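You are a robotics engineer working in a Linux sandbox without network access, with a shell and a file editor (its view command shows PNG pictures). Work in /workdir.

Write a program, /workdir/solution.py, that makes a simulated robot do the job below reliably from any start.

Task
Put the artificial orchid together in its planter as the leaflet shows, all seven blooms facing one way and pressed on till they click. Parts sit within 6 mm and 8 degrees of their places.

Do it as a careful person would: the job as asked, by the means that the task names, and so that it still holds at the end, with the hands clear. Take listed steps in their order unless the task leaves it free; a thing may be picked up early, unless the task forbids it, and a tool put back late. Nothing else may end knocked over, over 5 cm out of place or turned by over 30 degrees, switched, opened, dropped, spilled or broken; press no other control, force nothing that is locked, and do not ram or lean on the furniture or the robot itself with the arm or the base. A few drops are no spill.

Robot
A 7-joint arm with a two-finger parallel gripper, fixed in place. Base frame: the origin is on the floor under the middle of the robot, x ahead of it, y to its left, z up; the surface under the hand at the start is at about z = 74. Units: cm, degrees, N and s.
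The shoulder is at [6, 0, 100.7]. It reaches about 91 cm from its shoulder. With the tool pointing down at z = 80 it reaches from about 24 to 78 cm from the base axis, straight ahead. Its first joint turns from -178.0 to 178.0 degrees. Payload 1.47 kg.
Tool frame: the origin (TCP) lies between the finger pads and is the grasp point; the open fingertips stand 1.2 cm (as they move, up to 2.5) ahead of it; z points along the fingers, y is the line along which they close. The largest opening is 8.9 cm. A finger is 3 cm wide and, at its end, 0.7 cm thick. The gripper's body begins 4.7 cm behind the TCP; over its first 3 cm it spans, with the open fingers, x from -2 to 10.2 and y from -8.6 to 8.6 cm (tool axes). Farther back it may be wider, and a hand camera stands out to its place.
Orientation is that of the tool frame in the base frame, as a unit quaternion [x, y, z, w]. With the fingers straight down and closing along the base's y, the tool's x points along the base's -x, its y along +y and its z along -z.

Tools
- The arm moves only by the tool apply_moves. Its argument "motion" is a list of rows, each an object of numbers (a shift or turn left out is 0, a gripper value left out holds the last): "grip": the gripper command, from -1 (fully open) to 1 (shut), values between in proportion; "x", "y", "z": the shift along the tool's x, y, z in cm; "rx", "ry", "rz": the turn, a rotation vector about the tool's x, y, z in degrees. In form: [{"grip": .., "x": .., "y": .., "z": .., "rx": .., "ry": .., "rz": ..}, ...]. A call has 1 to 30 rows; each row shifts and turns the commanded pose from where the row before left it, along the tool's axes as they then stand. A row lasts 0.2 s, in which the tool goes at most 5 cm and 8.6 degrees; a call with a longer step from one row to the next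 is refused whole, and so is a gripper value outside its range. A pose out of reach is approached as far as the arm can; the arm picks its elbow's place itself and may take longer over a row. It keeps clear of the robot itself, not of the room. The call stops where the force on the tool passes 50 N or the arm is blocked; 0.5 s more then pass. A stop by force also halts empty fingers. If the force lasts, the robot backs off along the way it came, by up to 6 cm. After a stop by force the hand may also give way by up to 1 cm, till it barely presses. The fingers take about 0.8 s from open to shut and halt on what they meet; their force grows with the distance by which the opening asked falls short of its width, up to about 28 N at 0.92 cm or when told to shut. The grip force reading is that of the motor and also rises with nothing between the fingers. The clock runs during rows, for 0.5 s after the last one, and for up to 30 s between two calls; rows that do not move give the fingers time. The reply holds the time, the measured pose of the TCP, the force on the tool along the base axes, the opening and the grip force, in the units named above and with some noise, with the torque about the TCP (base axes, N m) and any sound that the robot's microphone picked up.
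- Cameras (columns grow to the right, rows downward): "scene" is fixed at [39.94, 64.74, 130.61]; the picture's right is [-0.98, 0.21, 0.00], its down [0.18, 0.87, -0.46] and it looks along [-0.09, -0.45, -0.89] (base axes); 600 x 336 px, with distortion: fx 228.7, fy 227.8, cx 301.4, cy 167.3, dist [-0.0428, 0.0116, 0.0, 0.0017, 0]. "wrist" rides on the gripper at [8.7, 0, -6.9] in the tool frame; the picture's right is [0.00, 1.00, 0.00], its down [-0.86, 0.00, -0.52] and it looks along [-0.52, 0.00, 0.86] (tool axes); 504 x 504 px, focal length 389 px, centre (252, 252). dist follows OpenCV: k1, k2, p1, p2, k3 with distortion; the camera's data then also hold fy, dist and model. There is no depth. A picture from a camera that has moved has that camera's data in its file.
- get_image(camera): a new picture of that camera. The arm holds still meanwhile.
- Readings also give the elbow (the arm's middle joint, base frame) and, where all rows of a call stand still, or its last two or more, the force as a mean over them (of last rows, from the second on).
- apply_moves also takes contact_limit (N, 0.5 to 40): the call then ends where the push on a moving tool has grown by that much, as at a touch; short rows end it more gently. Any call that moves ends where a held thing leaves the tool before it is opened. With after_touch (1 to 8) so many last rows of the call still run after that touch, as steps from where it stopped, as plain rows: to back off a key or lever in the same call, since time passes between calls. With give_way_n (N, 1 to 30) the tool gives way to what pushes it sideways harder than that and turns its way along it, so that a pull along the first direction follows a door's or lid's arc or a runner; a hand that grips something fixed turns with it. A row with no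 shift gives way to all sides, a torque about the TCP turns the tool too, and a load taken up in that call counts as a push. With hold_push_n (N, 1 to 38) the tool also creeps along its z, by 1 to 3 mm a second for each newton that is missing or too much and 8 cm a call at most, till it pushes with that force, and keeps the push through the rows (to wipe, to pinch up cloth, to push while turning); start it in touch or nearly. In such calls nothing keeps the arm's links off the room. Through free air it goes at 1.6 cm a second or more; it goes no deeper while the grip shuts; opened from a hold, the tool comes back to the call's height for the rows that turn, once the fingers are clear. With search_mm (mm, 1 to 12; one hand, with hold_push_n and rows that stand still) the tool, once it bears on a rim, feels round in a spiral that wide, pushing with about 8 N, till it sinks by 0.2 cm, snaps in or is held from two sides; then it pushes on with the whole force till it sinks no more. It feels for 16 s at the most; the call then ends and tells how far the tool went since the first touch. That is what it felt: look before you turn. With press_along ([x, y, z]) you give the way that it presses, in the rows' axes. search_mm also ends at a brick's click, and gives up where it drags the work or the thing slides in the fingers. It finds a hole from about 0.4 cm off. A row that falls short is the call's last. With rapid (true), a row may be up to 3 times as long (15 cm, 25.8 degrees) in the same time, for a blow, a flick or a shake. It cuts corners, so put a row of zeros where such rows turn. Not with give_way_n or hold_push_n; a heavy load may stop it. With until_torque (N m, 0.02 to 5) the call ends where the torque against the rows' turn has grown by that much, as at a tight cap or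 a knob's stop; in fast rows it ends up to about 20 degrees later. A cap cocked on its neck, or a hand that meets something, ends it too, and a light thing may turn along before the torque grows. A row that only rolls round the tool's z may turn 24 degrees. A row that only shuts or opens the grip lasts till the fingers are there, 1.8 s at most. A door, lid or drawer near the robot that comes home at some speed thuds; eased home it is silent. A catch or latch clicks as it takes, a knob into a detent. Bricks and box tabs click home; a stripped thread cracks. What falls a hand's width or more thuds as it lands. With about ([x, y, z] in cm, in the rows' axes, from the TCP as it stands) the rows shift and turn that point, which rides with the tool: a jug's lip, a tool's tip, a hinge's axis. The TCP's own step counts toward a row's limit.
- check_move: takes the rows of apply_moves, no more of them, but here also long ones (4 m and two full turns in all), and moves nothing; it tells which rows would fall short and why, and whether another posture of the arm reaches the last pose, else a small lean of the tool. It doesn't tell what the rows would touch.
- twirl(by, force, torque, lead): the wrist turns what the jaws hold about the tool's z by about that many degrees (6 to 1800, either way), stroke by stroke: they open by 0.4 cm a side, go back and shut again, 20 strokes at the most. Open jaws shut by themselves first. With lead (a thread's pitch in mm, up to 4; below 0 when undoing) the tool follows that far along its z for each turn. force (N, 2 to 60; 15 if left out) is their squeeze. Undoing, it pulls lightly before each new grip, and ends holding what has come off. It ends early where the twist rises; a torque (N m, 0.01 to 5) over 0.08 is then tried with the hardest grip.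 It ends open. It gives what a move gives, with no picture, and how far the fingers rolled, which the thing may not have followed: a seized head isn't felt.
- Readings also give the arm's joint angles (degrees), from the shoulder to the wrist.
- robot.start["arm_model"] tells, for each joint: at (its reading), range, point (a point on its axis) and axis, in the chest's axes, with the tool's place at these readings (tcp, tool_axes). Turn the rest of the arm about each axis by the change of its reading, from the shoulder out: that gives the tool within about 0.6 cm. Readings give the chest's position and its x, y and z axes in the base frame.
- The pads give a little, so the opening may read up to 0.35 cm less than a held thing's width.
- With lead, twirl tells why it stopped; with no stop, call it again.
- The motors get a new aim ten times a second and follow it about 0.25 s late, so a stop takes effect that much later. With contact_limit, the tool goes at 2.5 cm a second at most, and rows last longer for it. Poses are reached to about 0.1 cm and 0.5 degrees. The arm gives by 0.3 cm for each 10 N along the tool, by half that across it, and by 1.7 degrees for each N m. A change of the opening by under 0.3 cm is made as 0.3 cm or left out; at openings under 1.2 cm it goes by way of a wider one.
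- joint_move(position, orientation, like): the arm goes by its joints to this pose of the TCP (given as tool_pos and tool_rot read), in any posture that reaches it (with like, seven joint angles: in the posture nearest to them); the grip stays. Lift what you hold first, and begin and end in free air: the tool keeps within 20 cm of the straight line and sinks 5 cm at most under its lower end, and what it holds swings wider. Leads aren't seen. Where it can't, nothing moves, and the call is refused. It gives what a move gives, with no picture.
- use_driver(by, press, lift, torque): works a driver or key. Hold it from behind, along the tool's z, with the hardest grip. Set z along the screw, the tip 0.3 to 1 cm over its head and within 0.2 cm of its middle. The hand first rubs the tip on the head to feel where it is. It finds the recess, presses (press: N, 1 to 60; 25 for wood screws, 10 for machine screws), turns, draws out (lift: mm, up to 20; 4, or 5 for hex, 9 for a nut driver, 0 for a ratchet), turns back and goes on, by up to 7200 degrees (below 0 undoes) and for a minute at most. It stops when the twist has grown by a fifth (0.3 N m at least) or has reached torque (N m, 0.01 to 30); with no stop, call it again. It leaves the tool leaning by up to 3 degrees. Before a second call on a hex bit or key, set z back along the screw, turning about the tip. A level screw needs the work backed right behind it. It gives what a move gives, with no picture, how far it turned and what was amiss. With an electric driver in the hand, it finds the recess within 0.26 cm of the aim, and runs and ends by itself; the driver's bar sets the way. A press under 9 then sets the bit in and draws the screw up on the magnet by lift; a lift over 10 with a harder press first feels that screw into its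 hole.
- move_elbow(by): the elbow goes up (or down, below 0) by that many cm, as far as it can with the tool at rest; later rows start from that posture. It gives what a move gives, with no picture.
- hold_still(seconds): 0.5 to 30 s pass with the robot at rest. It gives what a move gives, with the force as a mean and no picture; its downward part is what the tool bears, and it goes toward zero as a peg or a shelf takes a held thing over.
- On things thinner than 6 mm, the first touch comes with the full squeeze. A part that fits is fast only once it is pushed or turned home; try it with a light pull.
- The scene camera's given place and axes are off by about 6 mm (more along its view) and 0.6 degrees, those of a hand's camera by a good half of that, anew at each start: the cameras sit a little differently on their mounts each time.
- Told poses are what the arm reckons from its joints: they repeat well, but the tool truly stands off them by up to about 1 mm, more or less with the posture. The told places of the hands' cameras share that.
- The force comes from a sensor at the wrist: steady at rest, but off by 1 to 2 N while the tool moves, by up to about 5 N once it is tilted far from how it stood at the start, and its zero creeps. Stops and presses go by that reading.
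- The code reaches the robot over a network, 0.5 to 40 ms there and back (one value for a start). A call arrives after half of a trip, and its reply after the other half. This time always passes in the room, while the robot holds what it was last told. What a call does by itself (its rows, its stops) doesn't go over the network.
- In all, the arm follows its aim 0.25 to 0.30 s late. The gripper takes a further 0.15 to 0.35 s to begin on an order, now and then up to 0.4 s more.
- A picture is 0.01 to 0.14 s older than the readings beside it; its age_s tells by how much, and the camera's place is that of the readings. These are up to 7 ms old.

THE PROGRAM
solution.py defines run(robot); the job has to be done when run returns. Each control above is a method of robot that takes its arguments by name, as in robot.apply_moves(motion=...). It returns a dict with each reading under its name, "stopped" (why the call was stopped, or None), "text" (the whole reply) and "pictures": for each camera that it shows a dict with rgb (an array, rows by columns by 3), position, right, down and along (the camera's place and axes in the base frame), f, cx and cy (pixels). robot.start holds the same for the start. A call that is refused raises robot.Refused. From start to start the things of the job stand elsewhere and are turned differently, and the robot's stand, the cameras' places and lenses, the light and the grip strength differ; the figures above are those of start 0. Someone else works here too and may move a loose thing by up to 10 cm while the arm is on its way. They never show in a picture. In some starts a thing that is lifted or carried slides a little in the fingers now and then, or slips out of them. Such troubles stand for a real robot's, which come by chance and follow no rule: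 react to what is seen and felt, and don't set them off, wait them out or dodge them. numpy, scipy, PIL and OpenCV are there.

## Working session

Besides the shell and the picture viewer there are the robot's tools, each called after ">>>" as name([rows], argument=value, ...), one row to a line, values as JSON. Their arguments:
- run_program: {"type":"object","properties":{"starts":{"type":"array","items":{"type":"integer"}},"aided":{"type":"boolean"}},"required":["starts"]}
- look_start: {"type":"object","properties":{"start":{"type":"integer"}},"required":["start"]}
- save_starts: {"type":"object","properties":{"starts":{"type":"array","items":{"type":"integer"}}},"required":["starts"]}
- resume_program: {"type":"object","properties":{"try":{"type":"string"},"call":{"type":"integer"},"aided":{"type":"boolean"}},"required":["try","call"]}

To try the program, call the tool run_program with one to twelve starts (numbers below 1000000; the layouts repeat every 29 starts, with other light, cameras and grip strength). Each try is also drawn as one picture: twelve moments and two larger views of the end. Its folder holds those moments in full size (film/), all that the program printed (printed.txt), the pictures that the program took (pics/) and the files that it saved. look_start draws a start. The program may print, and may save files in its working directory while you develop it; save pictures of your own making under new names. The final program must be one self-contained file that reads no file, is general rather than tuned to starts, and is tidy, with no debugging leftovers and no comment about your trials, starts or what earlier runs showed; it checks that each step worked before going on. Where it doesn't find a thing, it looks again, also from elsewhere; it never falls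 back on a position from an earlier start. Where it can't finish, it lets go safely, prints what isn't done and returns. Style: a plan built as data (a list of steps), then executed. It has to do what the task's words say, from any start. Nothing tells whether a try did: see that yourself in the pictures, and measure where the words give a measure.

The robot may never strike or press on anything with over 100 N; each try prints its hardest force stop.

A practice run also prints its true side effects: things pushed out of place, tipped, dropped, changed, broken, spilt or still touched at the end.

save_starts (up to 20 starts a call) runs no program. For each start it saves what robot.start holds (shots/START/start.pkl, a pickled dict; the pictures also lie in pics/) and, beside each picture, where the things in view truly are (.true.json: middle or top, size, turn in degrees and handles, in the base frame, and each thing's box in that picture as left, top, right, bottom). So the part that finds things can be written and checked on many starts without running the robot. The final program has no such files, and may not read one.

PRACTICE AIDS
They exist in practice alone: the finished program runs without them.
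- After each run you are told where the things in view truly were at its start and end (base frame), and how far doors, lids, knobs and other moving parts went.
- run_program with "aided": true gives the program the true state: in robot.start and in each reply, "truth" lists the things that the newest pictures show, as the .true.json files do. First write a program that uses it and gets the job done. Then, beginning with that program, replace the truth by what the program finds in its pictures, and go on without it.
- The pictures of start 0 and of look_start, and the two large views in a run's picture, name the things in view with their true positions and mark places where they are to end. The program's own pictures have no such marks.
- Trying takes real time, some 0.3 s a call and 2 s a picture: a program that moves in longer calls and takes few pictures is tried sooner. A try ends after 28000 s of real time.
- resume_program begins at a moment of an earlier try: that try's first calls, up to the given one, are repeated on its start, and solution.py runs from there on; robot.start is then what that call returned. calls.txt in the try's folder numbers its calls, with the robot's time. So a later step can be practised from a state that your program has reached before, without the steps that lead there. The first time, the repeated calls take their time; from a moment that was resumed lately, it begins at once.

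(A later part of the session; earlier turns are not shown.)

```bash
cd /workdir && cat prog/d2_grasps.py prog/f_control.py
```

```text
# ---------------------------------------------------------------- grasps
class Grasps:
    """Tool poses in a part's frame, with the part's width there, the opening to come with, and a cost for each.

    A hand that comes askew by so many degrees rocks the part into line as it shuts.
    """

    def __init__(self, name, shape, width, play, options, askew=0):
        self.name, self.width, self.opening = name, width, width + play
        pads = shift(0, 0, fingertip(width) - 0.9)
        self.skew = pads @ turn(X, askew) @ inverse(pads)
        poses, costs = (np.array(a) for a in zip(*options))
        poses, costs = np.concatenate([poses, poses @ turn(Z, 180)]), np.tile(costs, 2) + 3 * abs(askew)
        own = [Thing('own', np.eye(4), shape)]
        room = np.min([hand_room(own, backed(poses @ self.skew, back), self.opening) for back in (0, 1, 2.5)], 0)
        ok = (room > 0.18) & (hand_room(own, poses, width + 0.3) > 0.03)
        self.poses, self.costs = poses[ok], (costs + tightness(room, 0.4))[ok]


def tightness(room, ample=0.9):
    return 60 * np.maximum(0, ample - room)


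def pinch(point, approach, closing, width, across, depth):
    """The tool pose that has the point between the pads, so far off their middle and so far behind their tips."""
    return frame(approach, closing, point) @ shift(-across, 0, depth - fingertip(width))


def pad_contact(G, points, width):
    """Which of the points lie between the pads."""
    x, _, z = apply(inverse(G), points).T
    return (np.abs(x) < 1.3) & (z < fingertip(width) - 0.25) & (z > fingertip(width) - 3.2)


def round_grasps(low, high, width, azimuths, elevations, enough):
    """Grasps across a stretch of the z axis; they cost more the less of it lies between the pads."""
    axis, options = np.outer(np.arange(low + 0.05, high, 0.1), Z), []
    for azimuth, elevation in grid(azimuths, elevations):
        turned = turn(Z, azimuth) @ turn(Y, -elevation)
        for across, depth in grid(np.arange(-1.5, 1.6, 0.5), (0.1, 0.5, 1.1)):
            G = pinch(axis.mean(0), -turned[:3, 0], turned[:3, 1], width, across, depth)
            contact = 0.1 * pad_contact(G, axis, width).sum()
            if contact > enough / 2 and pad_contact(G @ shift(0, 0, -0.15), axis, width).sum() > 3:
                options.append((G, 40 * max(0, 1 - contact / enough)))
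    return options


def leaf_grasps(shape):
    widest = shape.halves.argmax()
    edges = shape.rib[widest] + shape.fold * shape.halves[widest] * shape.normals[widest]
    width = 2 * shape.halves[widest]
    by_edges = [(pinch(edges, turn(Y, lean)[:3, :3] @ -Z, Y, width, across, depth),
                 0.15 * abs(lean) + 10 * abs(across) + 10 * abs(depth - 1.1))
                for lean, across, depth in grid(range(-180, 180, 15), (-0.5, 0, 0.5), (0.6, 1.1))]
    by_faces = []
    for i, side, lean in itertools.product(range(3, 13), (1, -1), range(-75, 76, 15)):
        out = unit(side * Y + shape.fold * shape.normals[i])
        normal = np.cross(out, np.cross(shape.normals[i], out))
        middle = shape.rib[i] + 0.5 * shape.halves[i] * out - 0.15 * normal
        by_faces.append((pinch(middle, turn(normal, lean)[:3, :3] @ -out, normal, 0.9, 0, 0.4 * shape.halves[i]),
                         70 + 0.6 * abs(lean) + 2 * max(0, abs(lean) - 45) + 30 * max(0, i - 10)))
    by_collar = round_grasps(0, 2, 2 * COLLAR, range(0, 360, 15), range(-60, 76, 15), 1.6)
    by_peg = round_grasps(-PEG, -0.2, 0.8, range(0, 360, 90), range(-90, 31, 15), 1.6)
    return [Grasps('edges', shape, width, 1.6, by_edges), Grasps('faces', shape, 0.9, 1.3, by_faces),
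            Grasps('collar', shape, 2 * COLLAR, 1.0, [(G, cost + 70) for G, cost in by_collar]),
            Grasps('peg', shape, 0.8, 1.2, [(G, cost + 90) for G, cost in by_peg]),
            *(Grasps('faces', shape, 0.9, 2.4, by_faces, askew) for askew in (20, -20, 36, -36))]


def spike_grasps(shape):
    top = shape.stem[1, 2]
    line = np.concatenate([np.linspace(a, b, round(10 * length(b - a))) for a, b in zip(shape.stem, shape.stem[1:])])
    by_bend = []
    for lean, across, drop in grid(range(-90, 31, 15), np.arange(-1.2, 1.3, 0.4), np.arange(-2, 3, 0.5)):
        G = pinch((top - drop) * Z, turn(Y, lean)[:3, :3] @ -Z, Y, 0.56, across, 0.5)
        held = line[pad_contact(G, line, 0.56)]
        if len(held) > 15:
            by_bend.append((G, 0.2 * abs(lean) + max(0, 35 - len(held)) + 3 * abs(drop - 0.5)))
    by_stem = [(G, cost + 60) for z in (4.5, 7.5) for G, cost in
               round_grasps(z - 1.5, z + 1.5, 0.56, range(0, 360, 30), range(-45, 61, 15), 2.6)]
    return [Grasps('bend', shape, 0.56, 1.6, by_bend), Grasps('stem', shape, 0.56, 1.2, by_stem)]


def bloom_grasps(shape):
    by_cap = []
    for lean, across, depth in grid(range(-90, 16, 15), np.arange(-1, 1.1, 0.2), (0.3, 0.6, 0.9)):
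        G = pinch(1.1 * Z, turn(Y, lean)[:3, :3] @ -Z, Y, 2 * CAP, across, depth)
        contact = 0.1 * pad_contact(G, np.outer(np.arange(0.05, 1.75, 0.1), Z), 2 * CAP).sum()
        if contact > 0.7:
            by_cap.append((G, 0.6 * abs(lean) + 25 * max(0, 1.1 - contact) + 10 * abs(across)))
    by_petals, petals = [], np.concatenate(shape.coloured['pink']) - PETALS
    for roll in (0, 38, -38, 70, -70, 90):
        closing = turn(X, roll)[:3, :3] @ Y
        along = petals @ closing
        tips = [PETALS + petals[side * along > (side * along).max() - 0.1] for side in (1, -1)]
        middle = PETALS + closing * (along.max() + along.min()) / 2
        for lean, across, depth in grid(range(-105, 106, 15), np.arange(-1, 1.1, 0.5), (0.4, 0.7, 1.0, 1.4, 1.9)):
            G = pinch(middle, turn(closing, lean)[:3, :3] @ -X, closing, 4.7, across, depth)
            if all(pad_contact(G, tip, 4.7).any() for tip in tips):
                by_petals.append((G, 100 + 15 * abs(across) + 40 * max(0, 1.2 - depth)))
    return [Grasps('cap', shape, 2 * CAP, 1.3, by_cap), Grasps('petals', shape, 4.7, 1.3, by_petals)]


def moss_grasps(shape):
    options = [(pinch((x, 0, 0), turn(Y, lean)[:3, :3] @ -Z, Y, 5.6, 0, 1.2), 12 * abs(x) + abs(lean))
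               for x, lean in grid(range(-4, 5), (0, -15, 15))]
    return [Grasps('sides', shape, 5.6, play, options) for play in (1.8, 0.9)]


@functools.lru_cache(None)
def grasps_of(kind):
    makers = {'leaf': leaf_grasps, 'spike': spike_grasps, 'bloom': bloom_grasps, 'moss': moss_grasps}
    return makers[kind.split()[-1]](SHAPES[kind])


STANDOFF = {'moss': 5.0, 'leaf': 4.5, 'spike': 4.5, 'bloom': 3.0}


def raised(T, height):
    return shift(0, 0, height) @ T


def backed(T, distance):
    return T @ shift(0, 0, -distance)


def clearance_costs(things, tools, opening, standoff):
    """Costs for having the hand at each of the tool poses, and for leaving them upwards or backwards."""
    lean = angle(tools[:, :3, 2], -Z)
    room = np.where((lean < 97) & (stretch(tools) < 64.6), FAR, 0)
    for move, share in [(backed, 0)] + list(itertools.product((backed, raised), (0.3, 0.6, 1))):
        ok = room > 0.15
        room[ok] = np.minimum(room[ok], hand_room(things, move(tools[ok], share * standoff), opening))
    return np.where(room > 0.15, tightness(room) + 0.2 * lean + 0.6 * np.maximum(0, lean - 60), np.inf)


def lift_room(part, others):
    """The least gap between the other things and a part that is raised to its standoff."""
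    points = apply(part.T, thin_out(part.shape.skin, 0.6))
    heights = np.arange(0, STANDOFF[part.sort] + 0.6, 0.5)[:, None, None]
    return ball_room([t for t in others if t.kind != 'room'], points + heights * Z, np.zeros(len(points))).min()


def blindness(shape, poses, width):
    """Costs for grasps from which the camera has a poor view of an upright part and its foot."""
    cameras, foot = poses @ MOUNT, shape.hull[:, 2].min() * Z
    eyes = cameras[:, :3, 3]
    lines = eyes[:, None] - (eyes - 4 * unit(eyes))[:, None] * np.linspace(0, 1, 50)[:, None]
    behind_part = shape.distance(lines.reshape(-1, 3)).reshape(len(eyes), 50).min(1) < 0.25
    in_hand = apply(np.linalg.inv(poses), np.r_[[foot], spread_out(shape.skin, 24)])
    seen = apply(inverse(MOUNT), in_hand)
    shown = (np.abs(seen[..., :2]).max(-1) < 0.6 * seen[..., 2]) & (seen[..., 2] > 6)
    shown &= ~finger_boxes(width).crosses(MOUNT[:3, 3], in_hand.reshape(-1, 3)).reshape(shown.shape)
    return (30 * behind_part + 150 * ~shown[:, 0] + 400 * np.maximum(0, 0.55 - shown.mean(1))
            + 3 * np.maximum(0, angle(foot - eyes, -Z) - 50) + 2 * np.maximum(0, angle(seen[:, 0], Z) - 22))


def pick_ways(tool, standoff):
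    """Where the tool waits before a pick, and its shifts from there."""
    return backed(tool, standoff), [standoff * tool[:3, 2], standoff * Z]


def place_ways(tool, standoff):
    return raised(tool, standoff), [-standoff * Z, -standoff * tool[:3, 2]]


class Transfer:
    """A way to take a part and set it on a seat."""

    def __init__(self, part, family, grasp, seat, cost):
        self.part, self.family, self.seat, self.cost = part, family, seat, cost
        self.planned = self.grasp = grasp
        self.attempts, self.blind = 0, False  # blind: the camera does not see the foot of the spike that is held


def cheapest(transfers):
    return min(filter(None, transfers), key=lambda transfer: transfer.cost, default=None)


def plan_transfer(part, seats, others, near, held=None):
    """The best way to take the part to one of the seats, or None. held is the transfer under way, if any."""
    standoff, space, known, best = STANDOFF[part.sort], Space(others, 4), {}, None

    def reach_cost(tool, ways):
        key = (ways, tuple((tool[:3, :3] * 10).round().flat), tuple((tool[:3, 3] / 1.5).round()))
        if key not in known:
            start, shifts = ways(tool, standoff)
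            known[key] = 0.5 * min(space.stances(start, near, shifts, travel_weight=0.1)[1], default=np.inf)
        return known[key]

    for family in [held.family] if held else grasps_of(part.kind):
        if not seats or (seats[0].base.sort == 'spike' and family.name != 'cap'):
            continue
        poses, costs = held.grasp[None] if held else family.poses, np.zeros(1)
        if not held:
            if best and best.cost < family.costs.min() + 60:
                continue
            costs = family.costs + clearance_costs(others, part.T @ poses @ family.skew, family.opening, standoff)
            for missed in part.missed:
                costs = costs + 100 * (np.abs(poses - missed)[:, :3, :3].max((1, 2)) < 0.2)
            poses, costs = poses[np.isfinite(costs)], costs[np.isfinite(costs)]
        if not len(poses):
            continue
        if seats[0].base.kind != 'room':
            costs = costs + blindness(part.shape, poses, family.width)
        if seats[0].base.sort == 'spike':
            costs = costs + 250 * ((poses @ MOUNT)[:, 0, 3] < 0)  # the way a bloom faces hardly shows from behind
        if family.name == 'bend':
            costs = costs + 130 * ((poses @ MOUNT)[:, 0, 3] > 2)  # from there a spike's branch hides all of its stem
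        options, budget = [], len(known) + 250
        for seat in seats:
            total = costs + clearance_costs(others, seat.T @ poses, family.opening, standoff)
            options += [Transfer(part, family, poses[i], seat, total[i]) for i in np.flatnonzero(np.isfinite(total))]
        for option in sorted(options, key=lambda option: option.cost):
            if (best and option.cost > best.cost - 10) or len(known) > budget:
                break
            option.cost += 0 if held else reach_cost(part.T @ option.grasp @ family.skew, pick_ways)
            if np.isfinite(option.cost):
                option.cost += reach_cost(option.seat.T @ option.grasp, place_ways)
            if option.cost < (best.cost if best else np.inf):
                best, budget = option, min(budget, len(known) + 40)
    return best
# ---------------------------------------------------------------- moving the robot
class Arm:
    """Moves the robot and keeps its last reading."""

    def __init__(self, robot):
        self.robot, self.reading, self.grip, self.clicks = robot, robot.start, -1.0, 0

    @property
    def tool(self):
        return pose(Rotation.from_quat(self.reading['tool_rot']).as_matrix(), self.reading['tool_pos'])

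    @property
    def joints(self):
        return np.array(self.reading['joint angles'], float)

    @property
    def width(self):
        return self.reading['gripper_width']

    @property
    def force(self):
        return np.array(self.reading['force'], float)

    def call(self, control, **arguments):
        """Runs one control and tells why it stopped early, if it did."""
        self.reading = getattr(self.robot, control)(**arguments)
        self.clicks += bool(re.search('^heard.*(snap|click)', self.reading['text'], re.MULTILINE))
        return self.reading['stopped']

    def move(self, *goals, step=4.0, rest=1, **options):
        """Takes the tool through the poses in straight lines."""
        rows, here = [], self.tool
        for goal in goals:
            distance, twist = apart(here, goal)
            for T in between(here, goal, max(1, math.ceil(distance / step), math.ceil(twist / min(8, 8 * step)))):
                rows.append(dict(zip(('x', 'y', 'z', 'rx', 'ry', 'rz'), offset(here, T).tolist()), grip=self.grip))
                here = T
        rows += [{'grip': self.grip}] * rest
        for first in range(0, len(rows), 30):
            if self.call('apply_moves', motion=rows[first:first + 30], **options):
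                break
        return self.reading['stopped']

    def set_hand(self, width):
        self.grip = float(np.clip(1 - 2 * width / OPEN, -1, 1))
        self.call('apply_moves', motion=[{'grip': self.grip}])

    def swing(self, goal):
        """Goes to a posture by the joints, in short stages. Tells whether the arm kept to them."""
        start, done = self.joints, 0
        stage = 1 / math.ceil(np.abs(goal - start).max() / 45 + 1e-6)
        while done < 0.999:
            for share in (1, 1.4, 0.6, 1.8, 0.3):
                ahead = min(1, done + share * stage)
                q = start + ahead * (goal - start)
                T = tool_at(q)
                with contextlib.suppress(self.robot.Refused):
                    self.call('joint_move', position=T[:3, 3].tolist(), like=q.tolist(),
                              orientation=Rotation.from_matrix(T[:3, :3]).as_quat().tolist())
                    break
            else:
                return False
            if self.reading['stopped'] or np.abs(self.joints - q).max() > 15:
                return False
            done = ahead
        return True
```

```bash
cd /workdir && cat prog/e_vision.py
```

```text
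# ---------------------------------------------------------------- pictures
MOUNT = frame((-0.517, 0, 0.856), (-0.856, 0, -0.517), (8.68, 0, -6.93))


class Camera:
    """The hand camera's place on the tool and its colour balance, both found anew in each run."""

    def __init__(self):
        self.mount, self.gain = MOUNT, np.ones(3, np.float32)

    def balance(self, views):
        """Makes the table top, the darkest of the common colours, a grey of 70."""
        pixels = np.concatenate([cv2.blur(v.raw, (7, 7))[::6, ::6][~v.fingers[::6, ::6]] for v in views])
        logs = np.log(pixels + 1)
        tone = np.c_[logs[:, 1] / 3, logs[:, [0, 2]] - logs[:, 1:2]]
        tried = tone[::80]
        crowd = cKDTree(tone).query_ball_point(tried, 0.06, return_length=True)
        dark = tried[:, 0] < tried[crowd > 0.35 * crowd.max(), 0].min() + 0.1
        table = length(tone - tried[(crowd * dark).argmax()]) < 0.1
        self.gain = (70 / np.median(pixels[table], 0)).astype(np.float32)


def ramp(value, low, high):
    return np.clip((value - low) / (high - low), 0, 1)


def sample(image, pixels):
    """The image's values at any array of pixels; zero outside."""
    flat = pixels.reshape(-1, 2).astype(np.float32)
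    rows = np.concatenate([flat, np.zeros((256 - len(flat) % 256, 2), np.float32)]).reshape(-1, 256, 2)
    values = cv2.remap(image, rows, None, cv2.INTER_LINEAR).reshape((-1,) + image.shape[2:])
    return values[:len(flat)].reshape(pixels.shape[:-1] + image.shape[2:])


class View:
    """A picture of the hand camera, with the tool's pose and the hand's opening as they were."""

    def __init__(self, camera, picture, tool_place, width):
        self.camera, self.raw, self.load = camera, picture['rgb'].astype(np.float32), []
        self.focal, self.centre = picture['f'], np.array([picture['cx'], picture['cy']]) - 0.5
        self.size = np.array(self.raw.shape[1::-1])
        self.tool = pose((frame(picture['along'], picture['down'], 0) @ inverse(MOUNT))[:3, :3], tool_place)
        self.hand = Thing('hand', self.tool, finger_boxes(width))

    @property
    def T(self):
        return self.tool @ self.camera.mount

    def project(self, points):
        T = self.T
        local = (points - T[:3, 3]) @ T[:3, :3]
        return self.focal * local[..., :2] / np.maximum(local[..., 2:], 0.5) + self.centre

    def scale(self, point):
        """Pixels to a cm at that point."""
        return self.focal / max(3, np.dot(point - self.T[:3, 3], self.T[:3, 2]))

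    def covers(self, pixels, margin=0):
        return ((pixels > margin) & (pixels < self.size - 1 - margin)).all(-1)

    def shows(self, thing):
        pixels = self.project(apply(thing.T, thing.shape.hull))
        ahead = (apply(thing.T, thing.shape.hull) - self.T[:3, 3]) @ self.T[:3, 2] > 1
        return ahead.any() and (pixels[ahead].max(0) > 0).all() and (pixels[ahead].min(0) < self.size).all()

    def silhouette(self, T, pieces, zoom=1):
        mask = np.zeros(self.size[::-1] * zoom, np.uint8)
        corners = (self.project(apply(T, np.concatenate(pieces))) + 0.5) * zoom - 0.5
        corners = np.round(np.clip(corners, -9000, 9000) * 16).astype(np.int32)
        for piece in np.split(corners, np.cumsum([len(piece) for piece in pieces[:-1]], dtype=int)):
            cv2.fillConvexPoly(mask, cv2.convexHull(piece), 1, cv2.LINE_8, 4)
        return mask

    def shadow(self, things, grow=0, painted=False):
        """The pixels that the things cover, or only their coloured pieces."""
        mask = np.zeros(self.size[::-1], np.uint8)
        for thing in things:
            if self.shows(thing):
                mask |= self.silhouette(thing.T, thing.shape.painted if painted else thing.shape.pieces)
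        return cv2.dilate(mask, np.ones((2 * grow + 1,) * 2, np.uint8)) > 0

    def stray(self, colour, things, grow):
        """The pixels that have that colour, though none of the things can give it to them."""
        known = self.fingers | self.shadow([thing for thing in things if colour in thing.shape.coloured], grow, True)
        return (self.colours[colour] > 0.6) & ~known

    def depths(self, things):
        """For each pixel, about how far the nearest of the things is."""
        depths = np.full(self.size[::-1], 999, np.float32)
        pieces = [apply(thing.T, piece) for thing in things if self.shows(thing) for piece in thing.shape.pieces]
        away = [length(piece.mean(0) - self.T[:3, 3]) for piece in pieces]
        for i in np.argsort(away)[::-1]:
            corners = np.clip(self.project(pieces[i]), -9000, 9000).round().astype(np.int32)
            cv2.fillConvexPoly(depths, cv2.convexHull(corners), float(away[i]))
        return cv2.erode(depths, np.ones((7, 7), np.uint8))

    def fingers(self):
        """The pixels that the hand and its load cover."""
        return self.shadow([self.hand] + self.load, 6)

    def image(self):
        return self.raw * self.camera.gain

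    def colours(self):
        """How surely each pixel has each of the colours that matter."""
        r, g, b = cv2.split(cv2.GaussianBlur(self.image, (0, 0), 0.7))
        total = r + g + b + 30
        plain = 1 - ramp((np.maximum(np.maximum(r, g), b) - np.minimum(np.minimum(r, g), b)) / total, 0.06, 0.09)
        return {'green': ramp(np.minimum(2 * g - r - b, 3 * (g - r)) / total, 0.04, 0.10),
                'pink': ramp((np.minimum(r, b) - g) / total, 0.01, 0.05),
                'wood': ramp((r - b) / total, 0.06, 0.09) * ramp(r - g, 0, 8) * ramp(g - b, 0, 8),
                'black': 1 - ramp(r + g + b, 18, 32),
                'white': ramp(g, 115, 145) * plain}


# ---------------------------------------------------------------- fitting shapes to edges
def outline(view, T, pieces):
    """Points on the outline of the pieces, in their own frame, with their outward directions in the picture."""
    corners = np.concatenate(pieces)
    pixels = view.project(apply(T, corners)).astype(np.float32)
    starts = np.cumsum([0] + [len(piece) for piece in pieces])
    rings = [a + cv2.convexHull(pixels[a:b], returnPoints=False)[:, 0] for a, b in zip(starts, starts[1:])]
    i, j = np.concatenate(rings), np.concatenate([np.roll(ring, -1) for ring in rings])
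    shown = view.covers(pixels[i], -150) & view.covers(pixels[j], -150)
    i, j = i[shown], j[shown]
    sides = pixels[j] - pixels[i]
    run = np.r_[0, np.cumsum(length(sides))]
    at = np.arange(1, run[-1], max(2.0, 0.15 * view.scale(apply(T, corners.mean(0)))))
    k = np.searchsorted(run, at) - 1
    part = ((at - run[k]) / (run[k + 1] - run[k]))[:, None]
    normals = unit(sides[k, ::-1] * (1, -1))
    beyond = (pixels[i[k]] + part * sides[k])[:, None] + normals[:, None] * np.array([[1.1], [2.5]])
    free = sample(view.silhouette(T, pieces, 2), np.round(2 * beyond + 0.5)).max(1) == 0
    return (corners[i[k]] * (1 - part) + corners[j[k]] * part)[free], normals[free]


def nearest_edges(view, pixels, normals, reach, colour, scale):
    """The offset along each normal to the likeliest edge, and how clear that is. With no colour, light must end."""
    steps = np.arange(-round(reach) - 3, round(reach) + 3.1, 0.5)
    probes = pixels[:, None] + normals[:, None] * steps[:, None]
    slope = 2 * ndimage.gaussian_filter1d(sample(view.image, probes), 1.4, axis=1, order=1, mode='nearest')
    slope = length(slope) if colour else np.maximum(0, -slope[..., 0])
    inner = slope[:, 6:-6]
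    clear = (inner >= slope[:, 5:-7]) & (inner >= slope[:, 7:-5])
    clear = clear * inner / (inner + 6) * (1 - 0.3 * np.abs(steps[6:-6]) / reach)
    if colour:
        sure = np.maximum(sample(view.colours[colour], probes), 0.8 * sample(view.colours['black'], probes))
        past_sheen = sample(view.colours[colour], pixels[:, None] - normals[:, None] * scale * np.array([[0.4], [0.9]]))
        inside = np.maximum(np.maximum(sure[:, 2:-10], sure[:, 4:-8]), 0.55 * past_sheen.max(1, keepdims=True))
        clear *= inside * (1 - 0.45 * np.minimum(sure[:, 10:-2], sure[:, 11:-1]))
    rows, best = np.arange(len(pixels)), clear.argmax(1)
    before, peak, after = (slope[rows, best + k] for k in (5, 6, 7))
    between_steps = np.clip((before - after) / (2 * (before - 2 * peak + after) - 1e-6), -1, 1)
    return steps[best + 6] + 0.5 * between_steps, clear[rows, best]


class Sight:
    """What one view shows of one thing, given the other things that may hide it or blend with it."""

    def __init__(self, view, thing, others):
        self.view, self.thing, others = view, thing, others + view.load
        self.screens = [view.hand] + [t for t in others if isinstance(t.shape, Block) and t.kind != 'room']
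        self.depths = view.depths([t for t in others if isinstance(t.shape, Part)])

    def visible(self, points, margin):
        eye, pixels = self.view.T[:3, 3], self.view.project(points)
        ok = self.view.covers(pixels, margin) & ((points - eye) @ self.view.T[:3, 2] > 3)
        ok &= sample(self.depths, pixels.round()) > length(points - eye) + 0.7
        for screen in self.screens:
            ok &= ~screen.shape.crosses(screen.local(eye), screen.local(points))
        return ok

    def expected(self, T):
        """For each colour, the points of the thing at pose T that should show as edges, and their normals."""
        view, shape = self.view, self.thing.shape
        if isinstance(shape, Block):
            marks = self.thing.marks
            marks = marks[~shape.crosses(apply(inverse(T), view.T[:3, 3]), marks[:, 0])]
            at, along, dark = np.moveaxis(view.project(apply(T, marks)), 1, 0)
            normals = unit((along - at)[:, ::-1] * (1, -1))
            yield None, marks[:, 0], normals * np.sign(dots(normals, dark - at))[:, None]
            return
        depth = {colour: length(apply(T, spots.mean(0)) - view.T[:3, 3]) for colour, spots in shape.spots.items()}
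        nearer = []
        for colour in sorted(depth, key=depth.get):
            points, normals = outline(view, T, shape.coloured[colour])
            if nearer and len(points):
                free = sample(view.silhouette(T, nearer), view.project(apply(T, points))) == 0
                points, normals = points[free], normals[free]
            yield colour, points, normals
            nearer = nearer + shape.coloured[colour]

    def match(self, T, reach):
        """Finds edges within reach (cm) of the expected ones. Tells how many were expected."""
        self.scale = self.view.scale(apply(T, self.thing.shape.middle))
        reach = np.clip(reach * self.scale, 2, 30)
        found, count = [np.zeros((0, 7))], 0
        for colour, points, normals in self.expected(T):
            if not len(points):
                continue
            pixels = self.view.project(apply(T, points))
            ok = self.visible(apply(T, points), 5)
            if ok.any():
                off, clear = nearest_edges(self.view, pixels[ok], normals[ok], reach, colour, self.scale)
                found.append(np.c_[points[ok], normals[ok], pixels[ok] + off[:, None] * normals[ok]][clear > 0.25])
                count += ok.sum()
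        self.points, self.normals, self.edges = np.split(np.concatenate(found), [3, 5], axis=1)
        self.reach = reach
        return count

    def misses(self, T):
        return dots(self.view.project(apply(T, self.points)) - self.edges, self.normals)

    def equations(self, T, pivot, margin=0):
        """Weighted misses, and their slopes: for a nudge about the pivot, the margin and a nudge of the camera."""
        C, world = self.view.T, apply(T, self.points)
        local = (world - C[:3, 3]) @ C[:3, :3]
        pull = np.c_[self.normals, -dots(self.normals, local[:, :2]) / local[:, 2]] * self.view.focal / local[:, 2:]
        push, lever = pull @ C[:3, :3].T @ pivot[:3, :3], (world - pivot[:3, 3]) @ pivot[:3, :3]
        miss = self.misses(T) + margin
        weight = 0.5 / np.sqrt(1 + (miss / max(0.6, self.reach / 4)) ** 2)
        slopes = np.c_[push, np.radians(np.cross(lever, push)), np.ones(len(miss)), -pull, -np.radians(np.cross(local, pull))]
        return miss * weight, slopes * weight[:, None]


FREE = (3, 3, 3, 30, 30, 30)
LEVEL = (0.5, 0.5, 0.08, 0.25, 0.25, 2)
LYING = (1, 1, 0.2, 5, 5, 10)
SEATED = (0.2, 0.2, 0.1, 2, 2, 4)


def fit(thing, views, others, spread=FREE, reaches=(1.0, 0.6, 0.3, 0.15, 0.1), pivot=None, prior=None):
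    """The pose near thing.T that suits the edges best, the share of edges that agree, and their number.

    spread tells how far the thing may shift and turn from the prior pose, along and about the pivot's axes.
    """
    pivot = shift(thing.middle) if pivot is None else pivot
    others = [other for other in others if other is not thing]
    sights = [Sight(view, thing, others) for view in views if view.shows(thing)]
    held = inverse(pivot) @ (thing.T if prior is None else prior)
    T, v, count = thing.T, np.r_[offset(pivot, thing.T @ inverse(held)), 0], 0
    stiff = 1 / np.r_[spread, 0.4] ** 2  # the seventh unknown is a margin, in pixels, by which all edges stand out
    for reach in reaches if sights else ():
        count = sum(sight.match(T, reach) for sight in sights)
        trust = min(1, 80 / (count + 1))
        for _ in range(4):
            miss, slopes = map(np.concatenate, zip(*(sight.equations(T, pivot @ shift(v[:3]), v[6]) for sight in sights)))
            J = slopes[:, :7]
            v = v - np.linalg.solve(trust * J.T @ J + np.diag(stiff), trust * J.T @ miss + stiff * v)
            T = pivot @ nudge(v) @ held
    agree = sum((np.abs(sight.misses(T)) < max(1.2, 0.08 * sight.scale)).sum() for sight in sights)
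    return rigid(T), agree / max(count, 1), count


def calibrate(camera, things, views, others):
    """Finds the camera's mount together with the poses of some level blocks."""
    sights = [[Sight(view, thing, [t for t in others if t is not thing]) for view in views if view.shows(thing)]
              for thing in things]
    stiff = 1 / np.r_[np.tile((3, 3, 0.005, 0.02, 0.02, 30), len(things)), 0.5, 0.5, 0.5, 0.5, 0.5, 0.5] ** 2
    starts = [thing.nominal for thing in things]
    v = np.concatenate([offset(T, thing.T) for T, thing in zip(starts, things)] + [offset(MOUNT, camera.mount)])
    for reach in (1.0, 0.6, 0.3, 0.2, 0.1, 0.1):
        for thing, group in zip(things, sights):
            for sight in group:
                sight.match(thing.T, min(reach, 0.25) if thing.kind == 'moss' else reach)
        for _ in range(3):
            A, b = np.diag(stiff), stiff * v
            for k, (thing, group) in enumerate(zip(things, sights)):
                miss, J = map(np.concatenate, zip(*(sight.equations(thing.T, thing.T) for sight in group)))
                J, columns = np.delete(J, 6, 1), np.r_[6 * k:6 * k + 6, -6:0]
                A[np.ix_(columns, columns)] += J.T @ J
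                b[columns] += J.T @ miss
            v = v - np.linalg.solve(A, b)
            camera.mount = MOUNT @ nudge(v[-6:])
            for k, thing in enumerate(things):
                thing.T = starts[k] @ nudge(v[6 * k:6 * k + 6])


# ---------------------------------------------------------------- finding things
class Chart:
    """The table seen from above, put together from views, in cells of half a cm."""
    CELL = 0.5
    XS, YS = np.arange(-30, 115, CELL), np.arange(-100, 115, CELL)

    def __init__(self, views):
        self.views = views

    def layer(self, colour, z):
        """The mean of that colour in the plane at height z, and how many views see each cell."""
        points = np.stack(np.broadcast_arrays(self.XS, self.YS[:, None], z), -1)
        total, seen = np.zeros((2,) + points.shape[:2], np.float32)
        for view in self.views:
            pixels, free = view.project(points), (~view.fingers).astype(np.float32)
            total += sample(view.colours[colour] * free, pixels)
            seen += sample(free, pixels)
        return total / np.maximum(seen, 0.01), seen

    def peaks(self, colour, z, boxes, yaws, count):
        """The level poses at which the colour best suits a pattern of boxes (x from, x to, half y, weight)."""
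        layer, seen = self.layer(colour, z)
        layer = np.where(seen > 0.5, layer, 0.3).astype(np.float32)
        radius = max(math.hypot(max(-box[0], box[1]), box[2]) for box in boxes)
        x, y = np.meshgrid(*[np.arange(-int(radius / self.CELL), int(radius / self.CELL) + 1) * self.CELL] * 2)
        best, best_yaw = np.full(layer.shape, -9.0), np.zeros(layer.shape)
        for yaw in yaws:
            u, v = x * cos(yaw) + y * sin(yaw), y * cos(yaw) - x * sin(yaw)
            pattern, taken = np.zeros(x.shape, np.float32), np.zeros(x.shape, bool)
            for low, high, half, weight in boxes:
                box = (u >= low) & (u <= high) & (np.abs(v) <= half) & ~taken
                pattern[box], taken = weight / box.sum(), taken | box
            score = cv2.filter2D(layer, -1, pattern)
            best_yaw[score > best] = yaw
            best = np.maximum(best, score)
        rows, columns = np.nonzero((best == ndimage.maximum_filter(best, 7)) & (best > 0.25))
        order = np.argsort(-best[rows, columns])[:count]
        return [(best[i, j], upright(self.XS[j], self.YS[i], z, best_yaw[i, j]))
                for i, j in zip(rows[order], columns[order])]


def patch(half_x, half_y):
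    """The pattern of a rectangle of one colour with none of it round about."""
    return [(-half_x + 1.2, half_x - 1.2, half_y - 1.2, 0.3), (-half_x, half_x, half_y, 0.7),
            (-half_x - 1.5, half_x + 1.5, half_y + 1.5, -1)]


PATTERNS = {
    'planter': ('white', [(-8.6, 8.6, 2.9, 0), (-10, 10, 4.4, 1), (-12, 12, 6.4, -1)]),
    'leaflet': ('white', [(0, 3, 21, 1), (0, 3, 24, -0.5), (-3, 0, 24, -0.7)]),
    'moss': ('green', patch(8.5, 2.8)),
    'leaf rack': ('wood', patch(13.5, 4.5)),
    'bloom rack': ('wood', patch(13, 5.4)),
    'spike rack': ('wood', patch(12, 4.5)),
}


def find_block(kind, views, others):
    """The likeliest block of that kind as it stands on the table, with a score, or None."""
    colour, boxes = PATTERNS[kind]
    yaws = range(0, 360, 4) if kind == 'leaflet' else range(0, 180, 4)
    tries = {'moss': [shift(x, y, 0) for x, y in grid([0, -0.6, 0.6], [0, -0.6, 0.6])],
             'leaf rack': [np.eye(4), turn(Z, 180)]}.get(kind, [np.eye(4)])
    reaches = (0.4, 0.3, 0.15) if kind == 'moss' else (2, 1, 0.5, 0.3)
    best = None
    for match, T in Chart(views).peaks(colour, TABLE + HEIGHTS[kind], boxes, yaws, 4):
        if any(other.distance(T[None, :3, 3] - Z)[0] < 0 for other in others if other.kind in PATTERNS):
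            continue
        for change in tries:
            thing = Thing(kind, T @ change)
            thing.T, agree, count = fit(thing, views, others, (3, 3, 0.3, 0.5, 0.5, 30), reaches, shift(thing.place))
            thing.score = agree * count / (count + 15) + match
            if count > 40 and thing.score > (best.score if best else 0.85):
                best = thing
            if agree > 0.9:
                break
    return best


def find_racked(rack, views, others, flips):
    """The parts that stand in a rack. The rack is turned by whichever of the flips suits them best."""
    ways = []
    for flip in flips:
        parts = []
        for kind, local in RACKS[rack.kind]:
            part = Thing(kind, rack.T @ turn(Z, flip) @ local @ turn(Y, 2))
            if all(length(part.place - other.place) > 1.5 for other in others if other.base is rack):
                part.T, agree, count = fit(part, views, others, SEATED, (0.6, 0.3, 0.2), part.T)
                part.score, part.seat = agree * count / (count + 15), Seat(rack, local)
                parts.append(part)
        parts = [part for part in parts if part.score > {'leaf rack': 0.7, 'spike rack': 0.5}.get(rack.kind, 0.15)]
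        ways.append((flip, parts))
    flip, parts = max(ways, key=lambda way: sum(part.score ** 2 for part in way[1]))
    rack.T = rack.T @ turn(Z, flip)
    return parts


class Field:
    """For the cells round a spot: how far they lie, as the views see them, from pixels of a colour."""
    CELL = 0.4

    def __init__(self, views, colour, low, high, others):
        self.low = low
        axes = [np.arange(a, b, self.CELL) for a, b in zip(low, high)]
        points = np.stack(np.meshgrid(*axes, indexing='ij'), -1).astype(np.float32)
        flat = points.reshape(-1, 3)
        blocks = [t for t in others if isinstance(t.shape, Block) and t.distance(flat[::97]).min() < 12]
        total, seen = np.full(len(flat), 0.1), np.full(len(flat), 0.25)
        for view in views:
            pixels = view.project(flat)
            if not view.covers(pixels[::97]).any():
                continue
            stray = view.stray(colour, others, 2)
            blind = view.fingers | view.shadow([t for t in others if t.shape.coloured], 2, True) & ~stray
            gap = cv2.distanceTransform((~stray).astype(np.uint8), cv2.DIST_L2, 3)
            gap, free = sample(np.dstack([gap, ~blind]).astype(np.float32), pixels).T
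            gap = np.sqrt(np.minimum(gap / view.scale((low + high) / 2), 2))
            for block in blocks:
                if block.kind != 'room':
                    behind = np.flatnonzero(sample(view.shadow([block]).astype(np.uint8), pixels) * free * gap)
                    free[behind[block.shape.crosses(block.local(view.T[:3, 3]), block.local(flat[behind]))]] = 0
            total, seen = total + gap * free, seen + free
        buried = np.any([block.distance(flat) < -self.CELL for block in blocks], 0)
        self.cost = np.pad(np.where(buried, 1.5, total / seen).reshape(points.shape[:3]), 1, constant_values=1.5)

    def at(self, points):
        cells = np.clip(((points - self.low) / self.CELL + 1.5).astype(int), 0, np.array(self.cost.shape) - 1)
        return self.cost[cells[..., 0], cells[..., 1], cells[..., 2]]


def likely_poses(shape, field, spot, up):
    """Two poses of a part near the spot, with about that side up, at which its points have the right colour."""
    random = np.random.default_rng(0)
    corners, spots = spread_out(shape.hull, 12) - shape.middle, shape.spots[shape.colour] - shape.middle

    def cost(R, middles):
        hover = np.abs(middles[:, 2] + (R[:, 2] @ corners.T).min(1) - TABLE)
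        return (0.01 * np.minimum(hover, 4) + 0.5 * np.maximum(0, 0.55 - R[:, 2] @ up)
                + field.at(spots @ R.transpose(0, 2, 1) + middles[:, None]).mean(1))
    R = Rotation.random(54000, random).as_matrix()
    R = R[R[:, 2] @ up > 0.55]
    middles = spot + random.uniform(-1, 1, (len(R), 3)) * (6, 6, 0)
    middles[:, 2] = TABLE - (R[:, 2] @ corners.T).min(1) + 12 * random.random(len(R)) ** 4
    costs = cost(R, middles)
    for keep, size in zip(np.geomspace(400, 40, 30).astype(int), np.geomspace(1.2, 0.12, 30)):
        best = np.argsort(costs)[:keep]
        R, middles, costs = R[best], middles[best], costs[best]
        for _ in range(4):
            tried_R = Rotation.from_rotvec(random.normal(0, 0.2 * size, (keep, 3))).as_matrix() @ R
            tried_middles = middles + random.normal(0, 0.7 * size, (keep, 3))
            tried = cost(tried_R, tried_middles)
            better = tried < costs
            R[better], middles[better], costs[better] = tried_R[better], tried_middles[better], tried[better]
    poses = [pose(R[i], middles[i] - R[i] @ shape.middle) for i in np.argsort(costs)]
    return poses[:1] + [T for T in poses if apart(T, poses[0])[1] > 25][:1]


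def stray_spots(views, colour, others):
    """Places on the table where the views show that colour though no known thing lies there, largest first."""
    points = []
    for view in views:
        rows, columns = np.nonzero(view.stray(colour, others, 4)[::2, ::2])
        rays = np.c_[(2 * np.c_[columns, rows] - view.centre) / view.focal, np.ones(len(rows))] @ view.T[:3, :3].T
        rays = rays[rays[:, 2] < -0.3]
        points.append(thin_out(view.T[:3, 3] + rays * (TABLE + 2 - view.T[2, 3]) / rays[:, 2:], 0.5))
    points = np.concatenate(points)
    points, spots = points[length(points[:, :2]) < 100], []
    while len(points):
        crowd = cKDTree(points).query_ball_point(points, 6, return_length=True)
        if crowd.max() < 12:
            break
        spots.append(points[length(points - points[crowd.argmax()]) < 6].mean(0))
        points = points[length(points - spots[-1]) > 8]
    return spots


def find_part(kinds, views, others, spot):
    """The part of one of those kinds that lies loose near the spot, or None."""
    size = max(length(SHAPES[kind].hull - SHAPES[kind].middle).max() for kind in kinds)
    low, high = np.r_[spot[:2] - size - 6, TABLE - 0.3], np.r_[spot[:2] + size + 6, TABLE + 20]
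    field = Field(views, SHAPES[kinds[0]].colour, low, high, others)
    found = [Thing(kind, T) for kind in kinds for up in (X, Y, Z, -X, -Y, -Z)
             for T in likely_poses(SHAPES[kind], field, spot, up)]
    found = ranked(found, views, others, (0.8, 0.4))[:4]
    best = ranked(found + look_alikes(found[0]), views, others, (0.8, 0.5, 0.3, 0.2))[0]
    return best if best.score > 0.55 else None


def look_alikes(part):
    """The part turned by half turns about its main axes; a bloom also with each petal in the place of another."""
    middle, axes = shift(part.shape.middle), np.linalg.eigh(np.cov(part.shape.skin.T))[1]
    turns = [turn(axis, 180) for axis in axes.T]
    if part.kind == 'bloom':
        middle, turns = shift(PETALS), [turn(X, roll) @ turn(Z, flip) for roll, flip in grid(range(0, 360, 72), (0, 180))]
    return [part.at(part.T @ middle @ T @ inverse(middle)) for T in turns]


def ranked(guesses, views, others, reaches):
    """The guesses at a loose part, fitted to the views, the best first. One that is sunk in a block loses."""
    for guess in guesses:
        guess.T, agree, count = fit(guess, views, others, reaches=reaches)
        sunk = -min(other.distance(apply(guess.T, guess.shape.hull)).min() for other in others)
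        guess.score = agree * count / (count + 15) - 0.2 * np.clip(sunk - 0.5, 0, 1)
    return sorted(guesses, key=lambda guess: -guess.score)
```

```bash
cd /workdir && cat prog/g_bench.py
```

```text
# ---------------------------------------------------------------- keeping track of the things
COLOURS = {'leaf': 'green', 'spike': 'green', 'bloom': 'pink'}
SWEEP = ([(52, azimuth, 130, 55) for azimuth in (-48, -16, 16, 48, 80)]  # the eye's radius, azimuth and height; the
         + [(75, azimuth, 124, 67) for azimuth in (64, 32, 0, -32)])     # radius at which it looks at the table
UNKNOWN = Block((shift(75, 0, 88), (50, 120, 14)), (shift(0, 80, 88), (40, 50, 14)))
IN_HAND = (0.3, 0.1, 0.3, 4, 10, 4)


def polar(radius, azimuth, z):
    return np.array([radius * cos(azimuth), radius * sin(azimuth), z])


def upsets(thing):
    """The ways in which a thing may have been shifted or turned further than its edges can be followed."""
    if isinstance(thing.shape, Block):
        return [shift(x, y, 0) for x, y in sorted(grid(*[np.arange(-1.6, 1.7, 0.8)] * 2), key=length)[1:]]
    if thing.sort == 'spike':
        return [turn(axis, degrees) for degrees in (2, -2, 4, -4) for axis in (X, Y, Z)]
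    if thing.base and thing.base.kind == 'bloom rack':
        return [turn(Z, degrees) for degrees in sorted(range(-168, 181, 12), key=abs)[1:]]
    return []


def slipped(part, pivot, most):
    """Copies of a held part as it may lie after a slip between the pads, turned by so many degrees at most."""
    step = min(12, np.degrees(1.1 / length(apply(part.T, part.shape.hull) - pivot[:3, 3]).max()))
    slips = [turn(Y, step * n) for n in range(-int(most / step), int(most / step) + 1)]
    if most:
        slips += [turn(axis, a) for axis in (X, Z) for a in (10, -10, 20, -20) if part.kind != 'bloom']
        slips += [shift(size * way) for way in (X, Z) for size in (0.8, -0.8, 1.6, -1.6)]
    return [part.at(pivot @ slip @ inverse(pivot) @ part.T) for slip in slips]


class Bench:
    """What is known of the things on the table, with the looks and moves that keep it true."""

    def __init__(self, robot):
        self.arm, self.camera = Arm(robot), Camera()
        self.things = [Thing('room', np.eye(4))]
        self.carried = None  # the transfer whose part is in the hand
        self.ground = None  # the edges of an area that is known to be table
        self.shunned = []  # poses at which a part could not be set down
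        self.sweeps, self.calibrated = 0, False

    @property
    def held(self):
        return self.carried and self.carried.part

    def every(self, kind):
        return [thing for thing in self.things if thing.kind == kind]

    def the(self, kind):
        if not self.every(kind):
            raise Trouble(f'the {kind} is not to be seen')
        return self.every(kind)[0]

    def besides(self, *left_out):
        """The things on the table, but for these."""
        return [thing for thing in self.things if thing not in left_out and thing is not self.held]

    def family(self, base):
        """A thing with all that sits on it."""
        return [base] + [thing for child in self.things if child.base is base for thing in self.family(child)]

    def inland(self, points):
        """How far the points lie within the area that is known to be table."""
        return -(points[..., :2] @ self.ground[:, :2].T + self.ground[:, 2]).max(-1)

    def relocate(self, thing, T):
        change = T @ inverse(thing.T)
        for member in self.family(thing.base if thing.kind == 'moss' and thing.base else thing):
            member.T = rigid(change @ member.T)

    def forget(self, thing):
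        self.things = [other for other in self.things if other not in self.family(thing)]

    # ---- moving
    def space(self, things):
        load = self.held and apply(inverse(self.carried.grasp), self.held.shape.skin)
        return Space(things, self.arm.width, load)

    def go(self, tools, ways=(), margin=0.0, extra=()):
        """Takes the tool to whichever of the poses is easiest to get to. Tells whether there was one."""
        space, tools, options = self.space(self.besides() + list(extra)), np.array(tools), []
        for tool in tools[space.tool_room(tools) > margin] if margin else tools:
            options += zip(*space.stances(tool, self.arm.joints, ways, keep=3, step=12.0 if margin else 4.0))
        for gap, (goal, _) in itertools.product((3.5, 1.8), sorted(options, key=lambda option: option[1])[:4]):
            path = space.route(self.arm.joints, goal, gap)
            arrived = path and all(self.arm.swing(posture) for posture in path)
            self.check_grip()
            if arrived:
                return True
        return False

    def move(self, *tools, **options):
        stopped = self.arm.move(*tools, **options)
        self.check_grip()
        return stopped

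    def check_grip(self):
        """Raises Trouble if the part has left the hand."""
        if self.held:
            self.held.T = self.arm.tool @ inverse(self.carried.grasp)
            if self.arm.width < 0.08:
                part, self.carried = self.held, None
                self.forget(part)
                raise Trouble(f'the {part.kind} slipped out of the hand')

    # ---- looking
    def picture(self):
        self.arm.call('hold_still', seconds=0.5)
        self.check_grip()
        picture = self.arm.robot.get_image(camera='wrist')['pictures']['wrist']
        view = View(self.camera, picture, self.arm.reading['tool_pos'], self.arm.width)
        if self.held:
            self.held.T = view.tool @ inverse(self.carried.grasp)
            view.load = [Thing(self.held.kind, self.held.T)]
        return view

    def look(self, point, count=2, distance=22, unlike=()):
        """Close views of a point, from sides that differ from each other and from those of the given views."""
        if not self.held:
            self.arm.set_hand(OPEN)
        views = []
        screens = [thing for thing in self.besides()
                   if thing.distance(point[None]) > 0.7 and length(thing.middle - point) > 0.1]
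        for further, tilt in ((0, 25), (6, 25), (6, 45), (14, 25), (14, 45), (6, 60)):
            ways = np.array([polar(sin(tilt), azimuth, cos(tilt)) for azimuth in range(0, 360, 30)])
            lines = point + ways[:, None] * np.arange(1, distance, 0.5)[:, None]
            eyes = point + (distance + further) * ways[ball_room(screens, lines, np.zeros(lines.shape[1])) > 0.3]
            while len(views) < count:
                tools = [frame(point - eye, -Z, eye) @ turn(X, -6) @ inverse(MOUNT) for eye in eyes
                         if all(angle(eye - point, view.T[:3, 3] - point) > 28 for view in [*unlike, *views])]
                if not tools or not self.go(tools, margin=3):
                    break
                views.append(self.picture())
        return views

    def track(self, thing, views, reaches=(0.6, 0.3, 0.15, 0.1), enough=0.5):
        """Corrects a thing's pose by the views. Tells whether they show it there; None if they can't."""
        others = self.besides(thing)
        spread = LEVEL if isinstance(thing.shape, Block) else SEATED if thing.seat else LYING
        pivot = shift(thing.middle) if spread is LYING else thing.nominal
        T, agree, count = fit(thing, views, others, spread, reaches, pivot, thing.nominal)
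        best = np.eye(4)
        for change in upsets(thing) if count > 15 and agree < (0.85 if spread is LEVEL else 0.6) else ():
            moved = thing.nominal @ change
            trial = fit(thing.at(moved), views, others, spread, reaches, moved)
            if trial[1] > max(0.8, agree + 0.12) and trial[2] > 30:
                (T, agree, count), best = trial, change
            if agree > 0.85:
                break
        if thing.kind == 'bloom' and thing.seat:
            thing.seat = Seat(thing.base, thing.seat.local @ best)
        if count < 6:
            return None
        if agree < enough * (0.5 if thing.kind == 'bloom' else 1):
            return False if count > 15 else None
        self.relocate(thing, T)
        return True

    def track_hold(self, view):
        """Finds how the part lies in the fingers now. Tells whether the view shows it."""
        part, others, view.load = self.held, self.besides(), []
        pivot = view.tool @ shift(0, 0, fingertip(self.arm.width) - 1)
        found = [fit(part, [view], others, (1e-3,) * 6, (0.1,), pivot)]
        doubt = (0.3 if part.failures else 0.9) / math.sqrt(max(30, found[0][2]))
        for T, most, enough in ((part.T, 0, 1 - doubt / 2), (part.T, 35, 0.55),
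                                (view.tool @ inverse(self.carried.planned), 120, 0)):
            for guess in slipped(part.at(T), pivot, most):
                guess.T = fit(guess, [view], others, IN_HAND, (0.8, 0.5, 0.3), pivot)[0]
                found.append(fit(guess, [view], others, IN_HAND, (0.3, 0.15, 0.1), pivot))
            agree, count, moved = np.array([(agree, count, part.away(T)) for T, agree, count in found]).T
            scores = agree * np.minimum(1, count / (0.7 * count.max() + 1)) ** 0.4 * np.minimum(1, count / 25)
            scores -= np.interp(moved, (0, 0.6, 4, 20), (0, doubt, doubt, 0.45))
            if max(scores) > enough:
                break
        if max(scores) > 0.35:
            part.T = found[np.argmax(scores)][0]
            self.carried.grasp = rigid(inverse(part.T) @ view.tool)
        self.carried.blind = part.sort == 'spike' and not Sight(view, part, []).visible(apply(part.T, [Z, 2.5 * Z]), 5).any()
        view.load = [Thing(part.kind, part.T)]
        return max(scores) > 0.35

    def examine(self, part):
        """Looks closely at a loose part. Unless it clearly lies as thought, other poses are tried too."""
        views, others = self.look(part.middle), self.besides(part)
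        best = ranked([part.at(part.T)], views, others, (1.0, 0.6, 0.3, 0.15))[0]
        if views and best.score < 0.88:
            views += self.look(part.middle, 2, unlike=views)
            guesses = [best, *look_alikes(best), find_part([part.kind], views, others, part.middle)]
            best = ranked(list(filter(None, guesses)), views, others, (0.6, 0.3, 0.15))[0]
        if views and best.score < 0.55:
            self.forget(part)
            raise Trouble(f'the {part.kind} is not where it was')
        part.T, part.examined = best.T, True

    # ---- finding everything
    def sweep(self):
        """Views of the whole table; each sweep takes them from slightly other places."""
        unknown = [] if self.calibrated else [Thing('unknown', np.eye(4), UNKNOWN)]
        if not self.held:
            self.arm.set_hand(OPEN)
        if not self.calibrated:
            self.move(raised(self.arm.tool, 117 - self.arm.tool[2, 3]), rest=0)
        aside, views = (0, 10, -10)[self.sweeps % 3], []
        for radius, azimuth, height, aim in SWEEP if self.arm.joints[0] < 16 else SWEEP[4::-1] + SWEEP[:4:-1]:
            eye, target = polar(radius, azimuth + aside, height), polar(aim, azimuth + aside, TABLE)
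            tools = [frame(target - eye, X, eye) @ turn(Z, roll) @ inverse(MOUNT) for roll in range(0, 360, 45)]
            if self.go(tools, margin=2, extra=unknown):
                views.append(self.picture())
        self.sweeps += 1
        if len(views) < 3:
            self.move(raised(self.arm.tool, 8), step=1, contact_limit=4)
            raise Trouble('the arm cannot get a view of the table')
        return views

    def survey(self):
        """Looks over the whole table, and finds what has moved or is missing."""
        views = self.sweep()
        if not self.calibrated:
            self.start_afresh(views)
        else:
            self.recheck(views)
        self.find_blocks(views)
        self.find_in_racks(views)
        if not self.calibrated:
            self.tune_camera(views)
        self.find_loose(views)
        for spot in self.hiding_places(views):
            if self.missing():
                near = self.look(spot, 2, 26)
                self.find_in_racks(views + near)
                self.find_loose(views + near, spot)
        if self.ground is None:
            covered = [thing.middle[None] if thing.kind in STOCK else apply(thing.T, thing.shape.hull)
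                       for thing in self.things[1:] if not thing.base]
            self.ground = ConvexHull(np.concatenate(covered)[:, :2]).equations

    def tune_camera(self, views):
        """Finds the camera's mount more closely, with near views of the moss."""
        planter, moss = self.the('planter'), self.the('moss')
        near = self.look(moss.place)
        self.track(moss, near, enough=0.25)
        calibrate(self.camera, [planter, moss], views + near, self.things)
        if not self.track(moss, near, enough=0.7):
            raise Trouble('the moss is not where it was')
        self.calibrated = moss.examined = True

    def start_afresh(self, views):
        self.things = self.every('room')
        self.camera.balance(views)
        for kind in ('planter', 'moss'):
            self.things += filter(None, [find_block(kind, views, self.things)])
            self.the(kind)
            calibrate(self.camera, self.things[1:], views, self.things)

    def recheck(self, views):
        """Follows the blocks that have moved, and forgets the parts that are gone."""
        for thing in self.besides(self.the('room')):
            if isinstance(thing.shape, Block) and not thing.base and not self.track(thing, views):
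                found = find_block(thing.kind, views, self.besides(*self.family(thing)))
                if found:
                    self.relocate(thing, min(found.T, found.T @ turn(Z, 180), key=lambda T: apart(T, thing.T)[1]))
        for thing in self.besides():
            if thing.kind == 'moss' and thing.base:
                self.track(thing, views)
            if isinstance(thing.shape, Part) and (not thing.base or thing.failures):
                if self.track(thing, views, (0.6, 0.3, 0.2), 0.35 if thing.seat else 0.55) is False:
                    self.forget(thing)

    def find_blocks(self, views):
        while True:
            found = [find_block(kind, views, self.besides()) for kind in PATTERNS if not self.every(kind)]
            if not any(found):
                return
            self.things.append(max(filter(None, found), key=lambda block: block.score))

    def missing(self):
        return [kind for kind, count in STOCK.items() if len(self.every(kind)) < count]

    def find_in_racks(self, views):
        for rack in self.racks_of(self.missing()):
            flips = (0,) if rack.examined else (0, 180)
            for part in sorted(find_racked(rack, views, self.besides(), flips), key=lambda part: -part.score):
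                if part.kind in self.missing():
                    self.things.append(part)
                    rack.examined = True

    def racks_of(self, kinds):
        return [thing for thing in self.things if any(kind in kinds for kind, _ in RACKS.get(thing.kind, ()))]

    def find_loose(self, views, only_near=None):
        for sort, colour in COLOURS.items():
            tried = []
            while len(tried) < 4:
                kinds = [kind for kind in self.missing() if kind.endswith(sort)]
                spots = [spot for spot in stray_spots(views, colour, self.besides()) if kinds
                         and all(length(spot - other) > 3 for other in tried)
                         and (only_near is None or length(spot - only_near) < 12)]
                if not spots:
                    break
                part = find_part(kinds, views, self.besides(), spots[0])
                if part:
                    self.things.append(part)
                else:
                    tried.append(spots[0])

    def hiding_places(self, views):
        """The places that are worth a closer look for the missing parts."""
        colours = {COLOURS[kind.split()[-1]] for kind in self.missing()}
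        return ([spot for colour in sorted(colours) for spot in stray_spots(views, colour, self.besides())[:3]]
                + [rack.place + 3 * Z for rack in self.racks_of(self.missing())])
```

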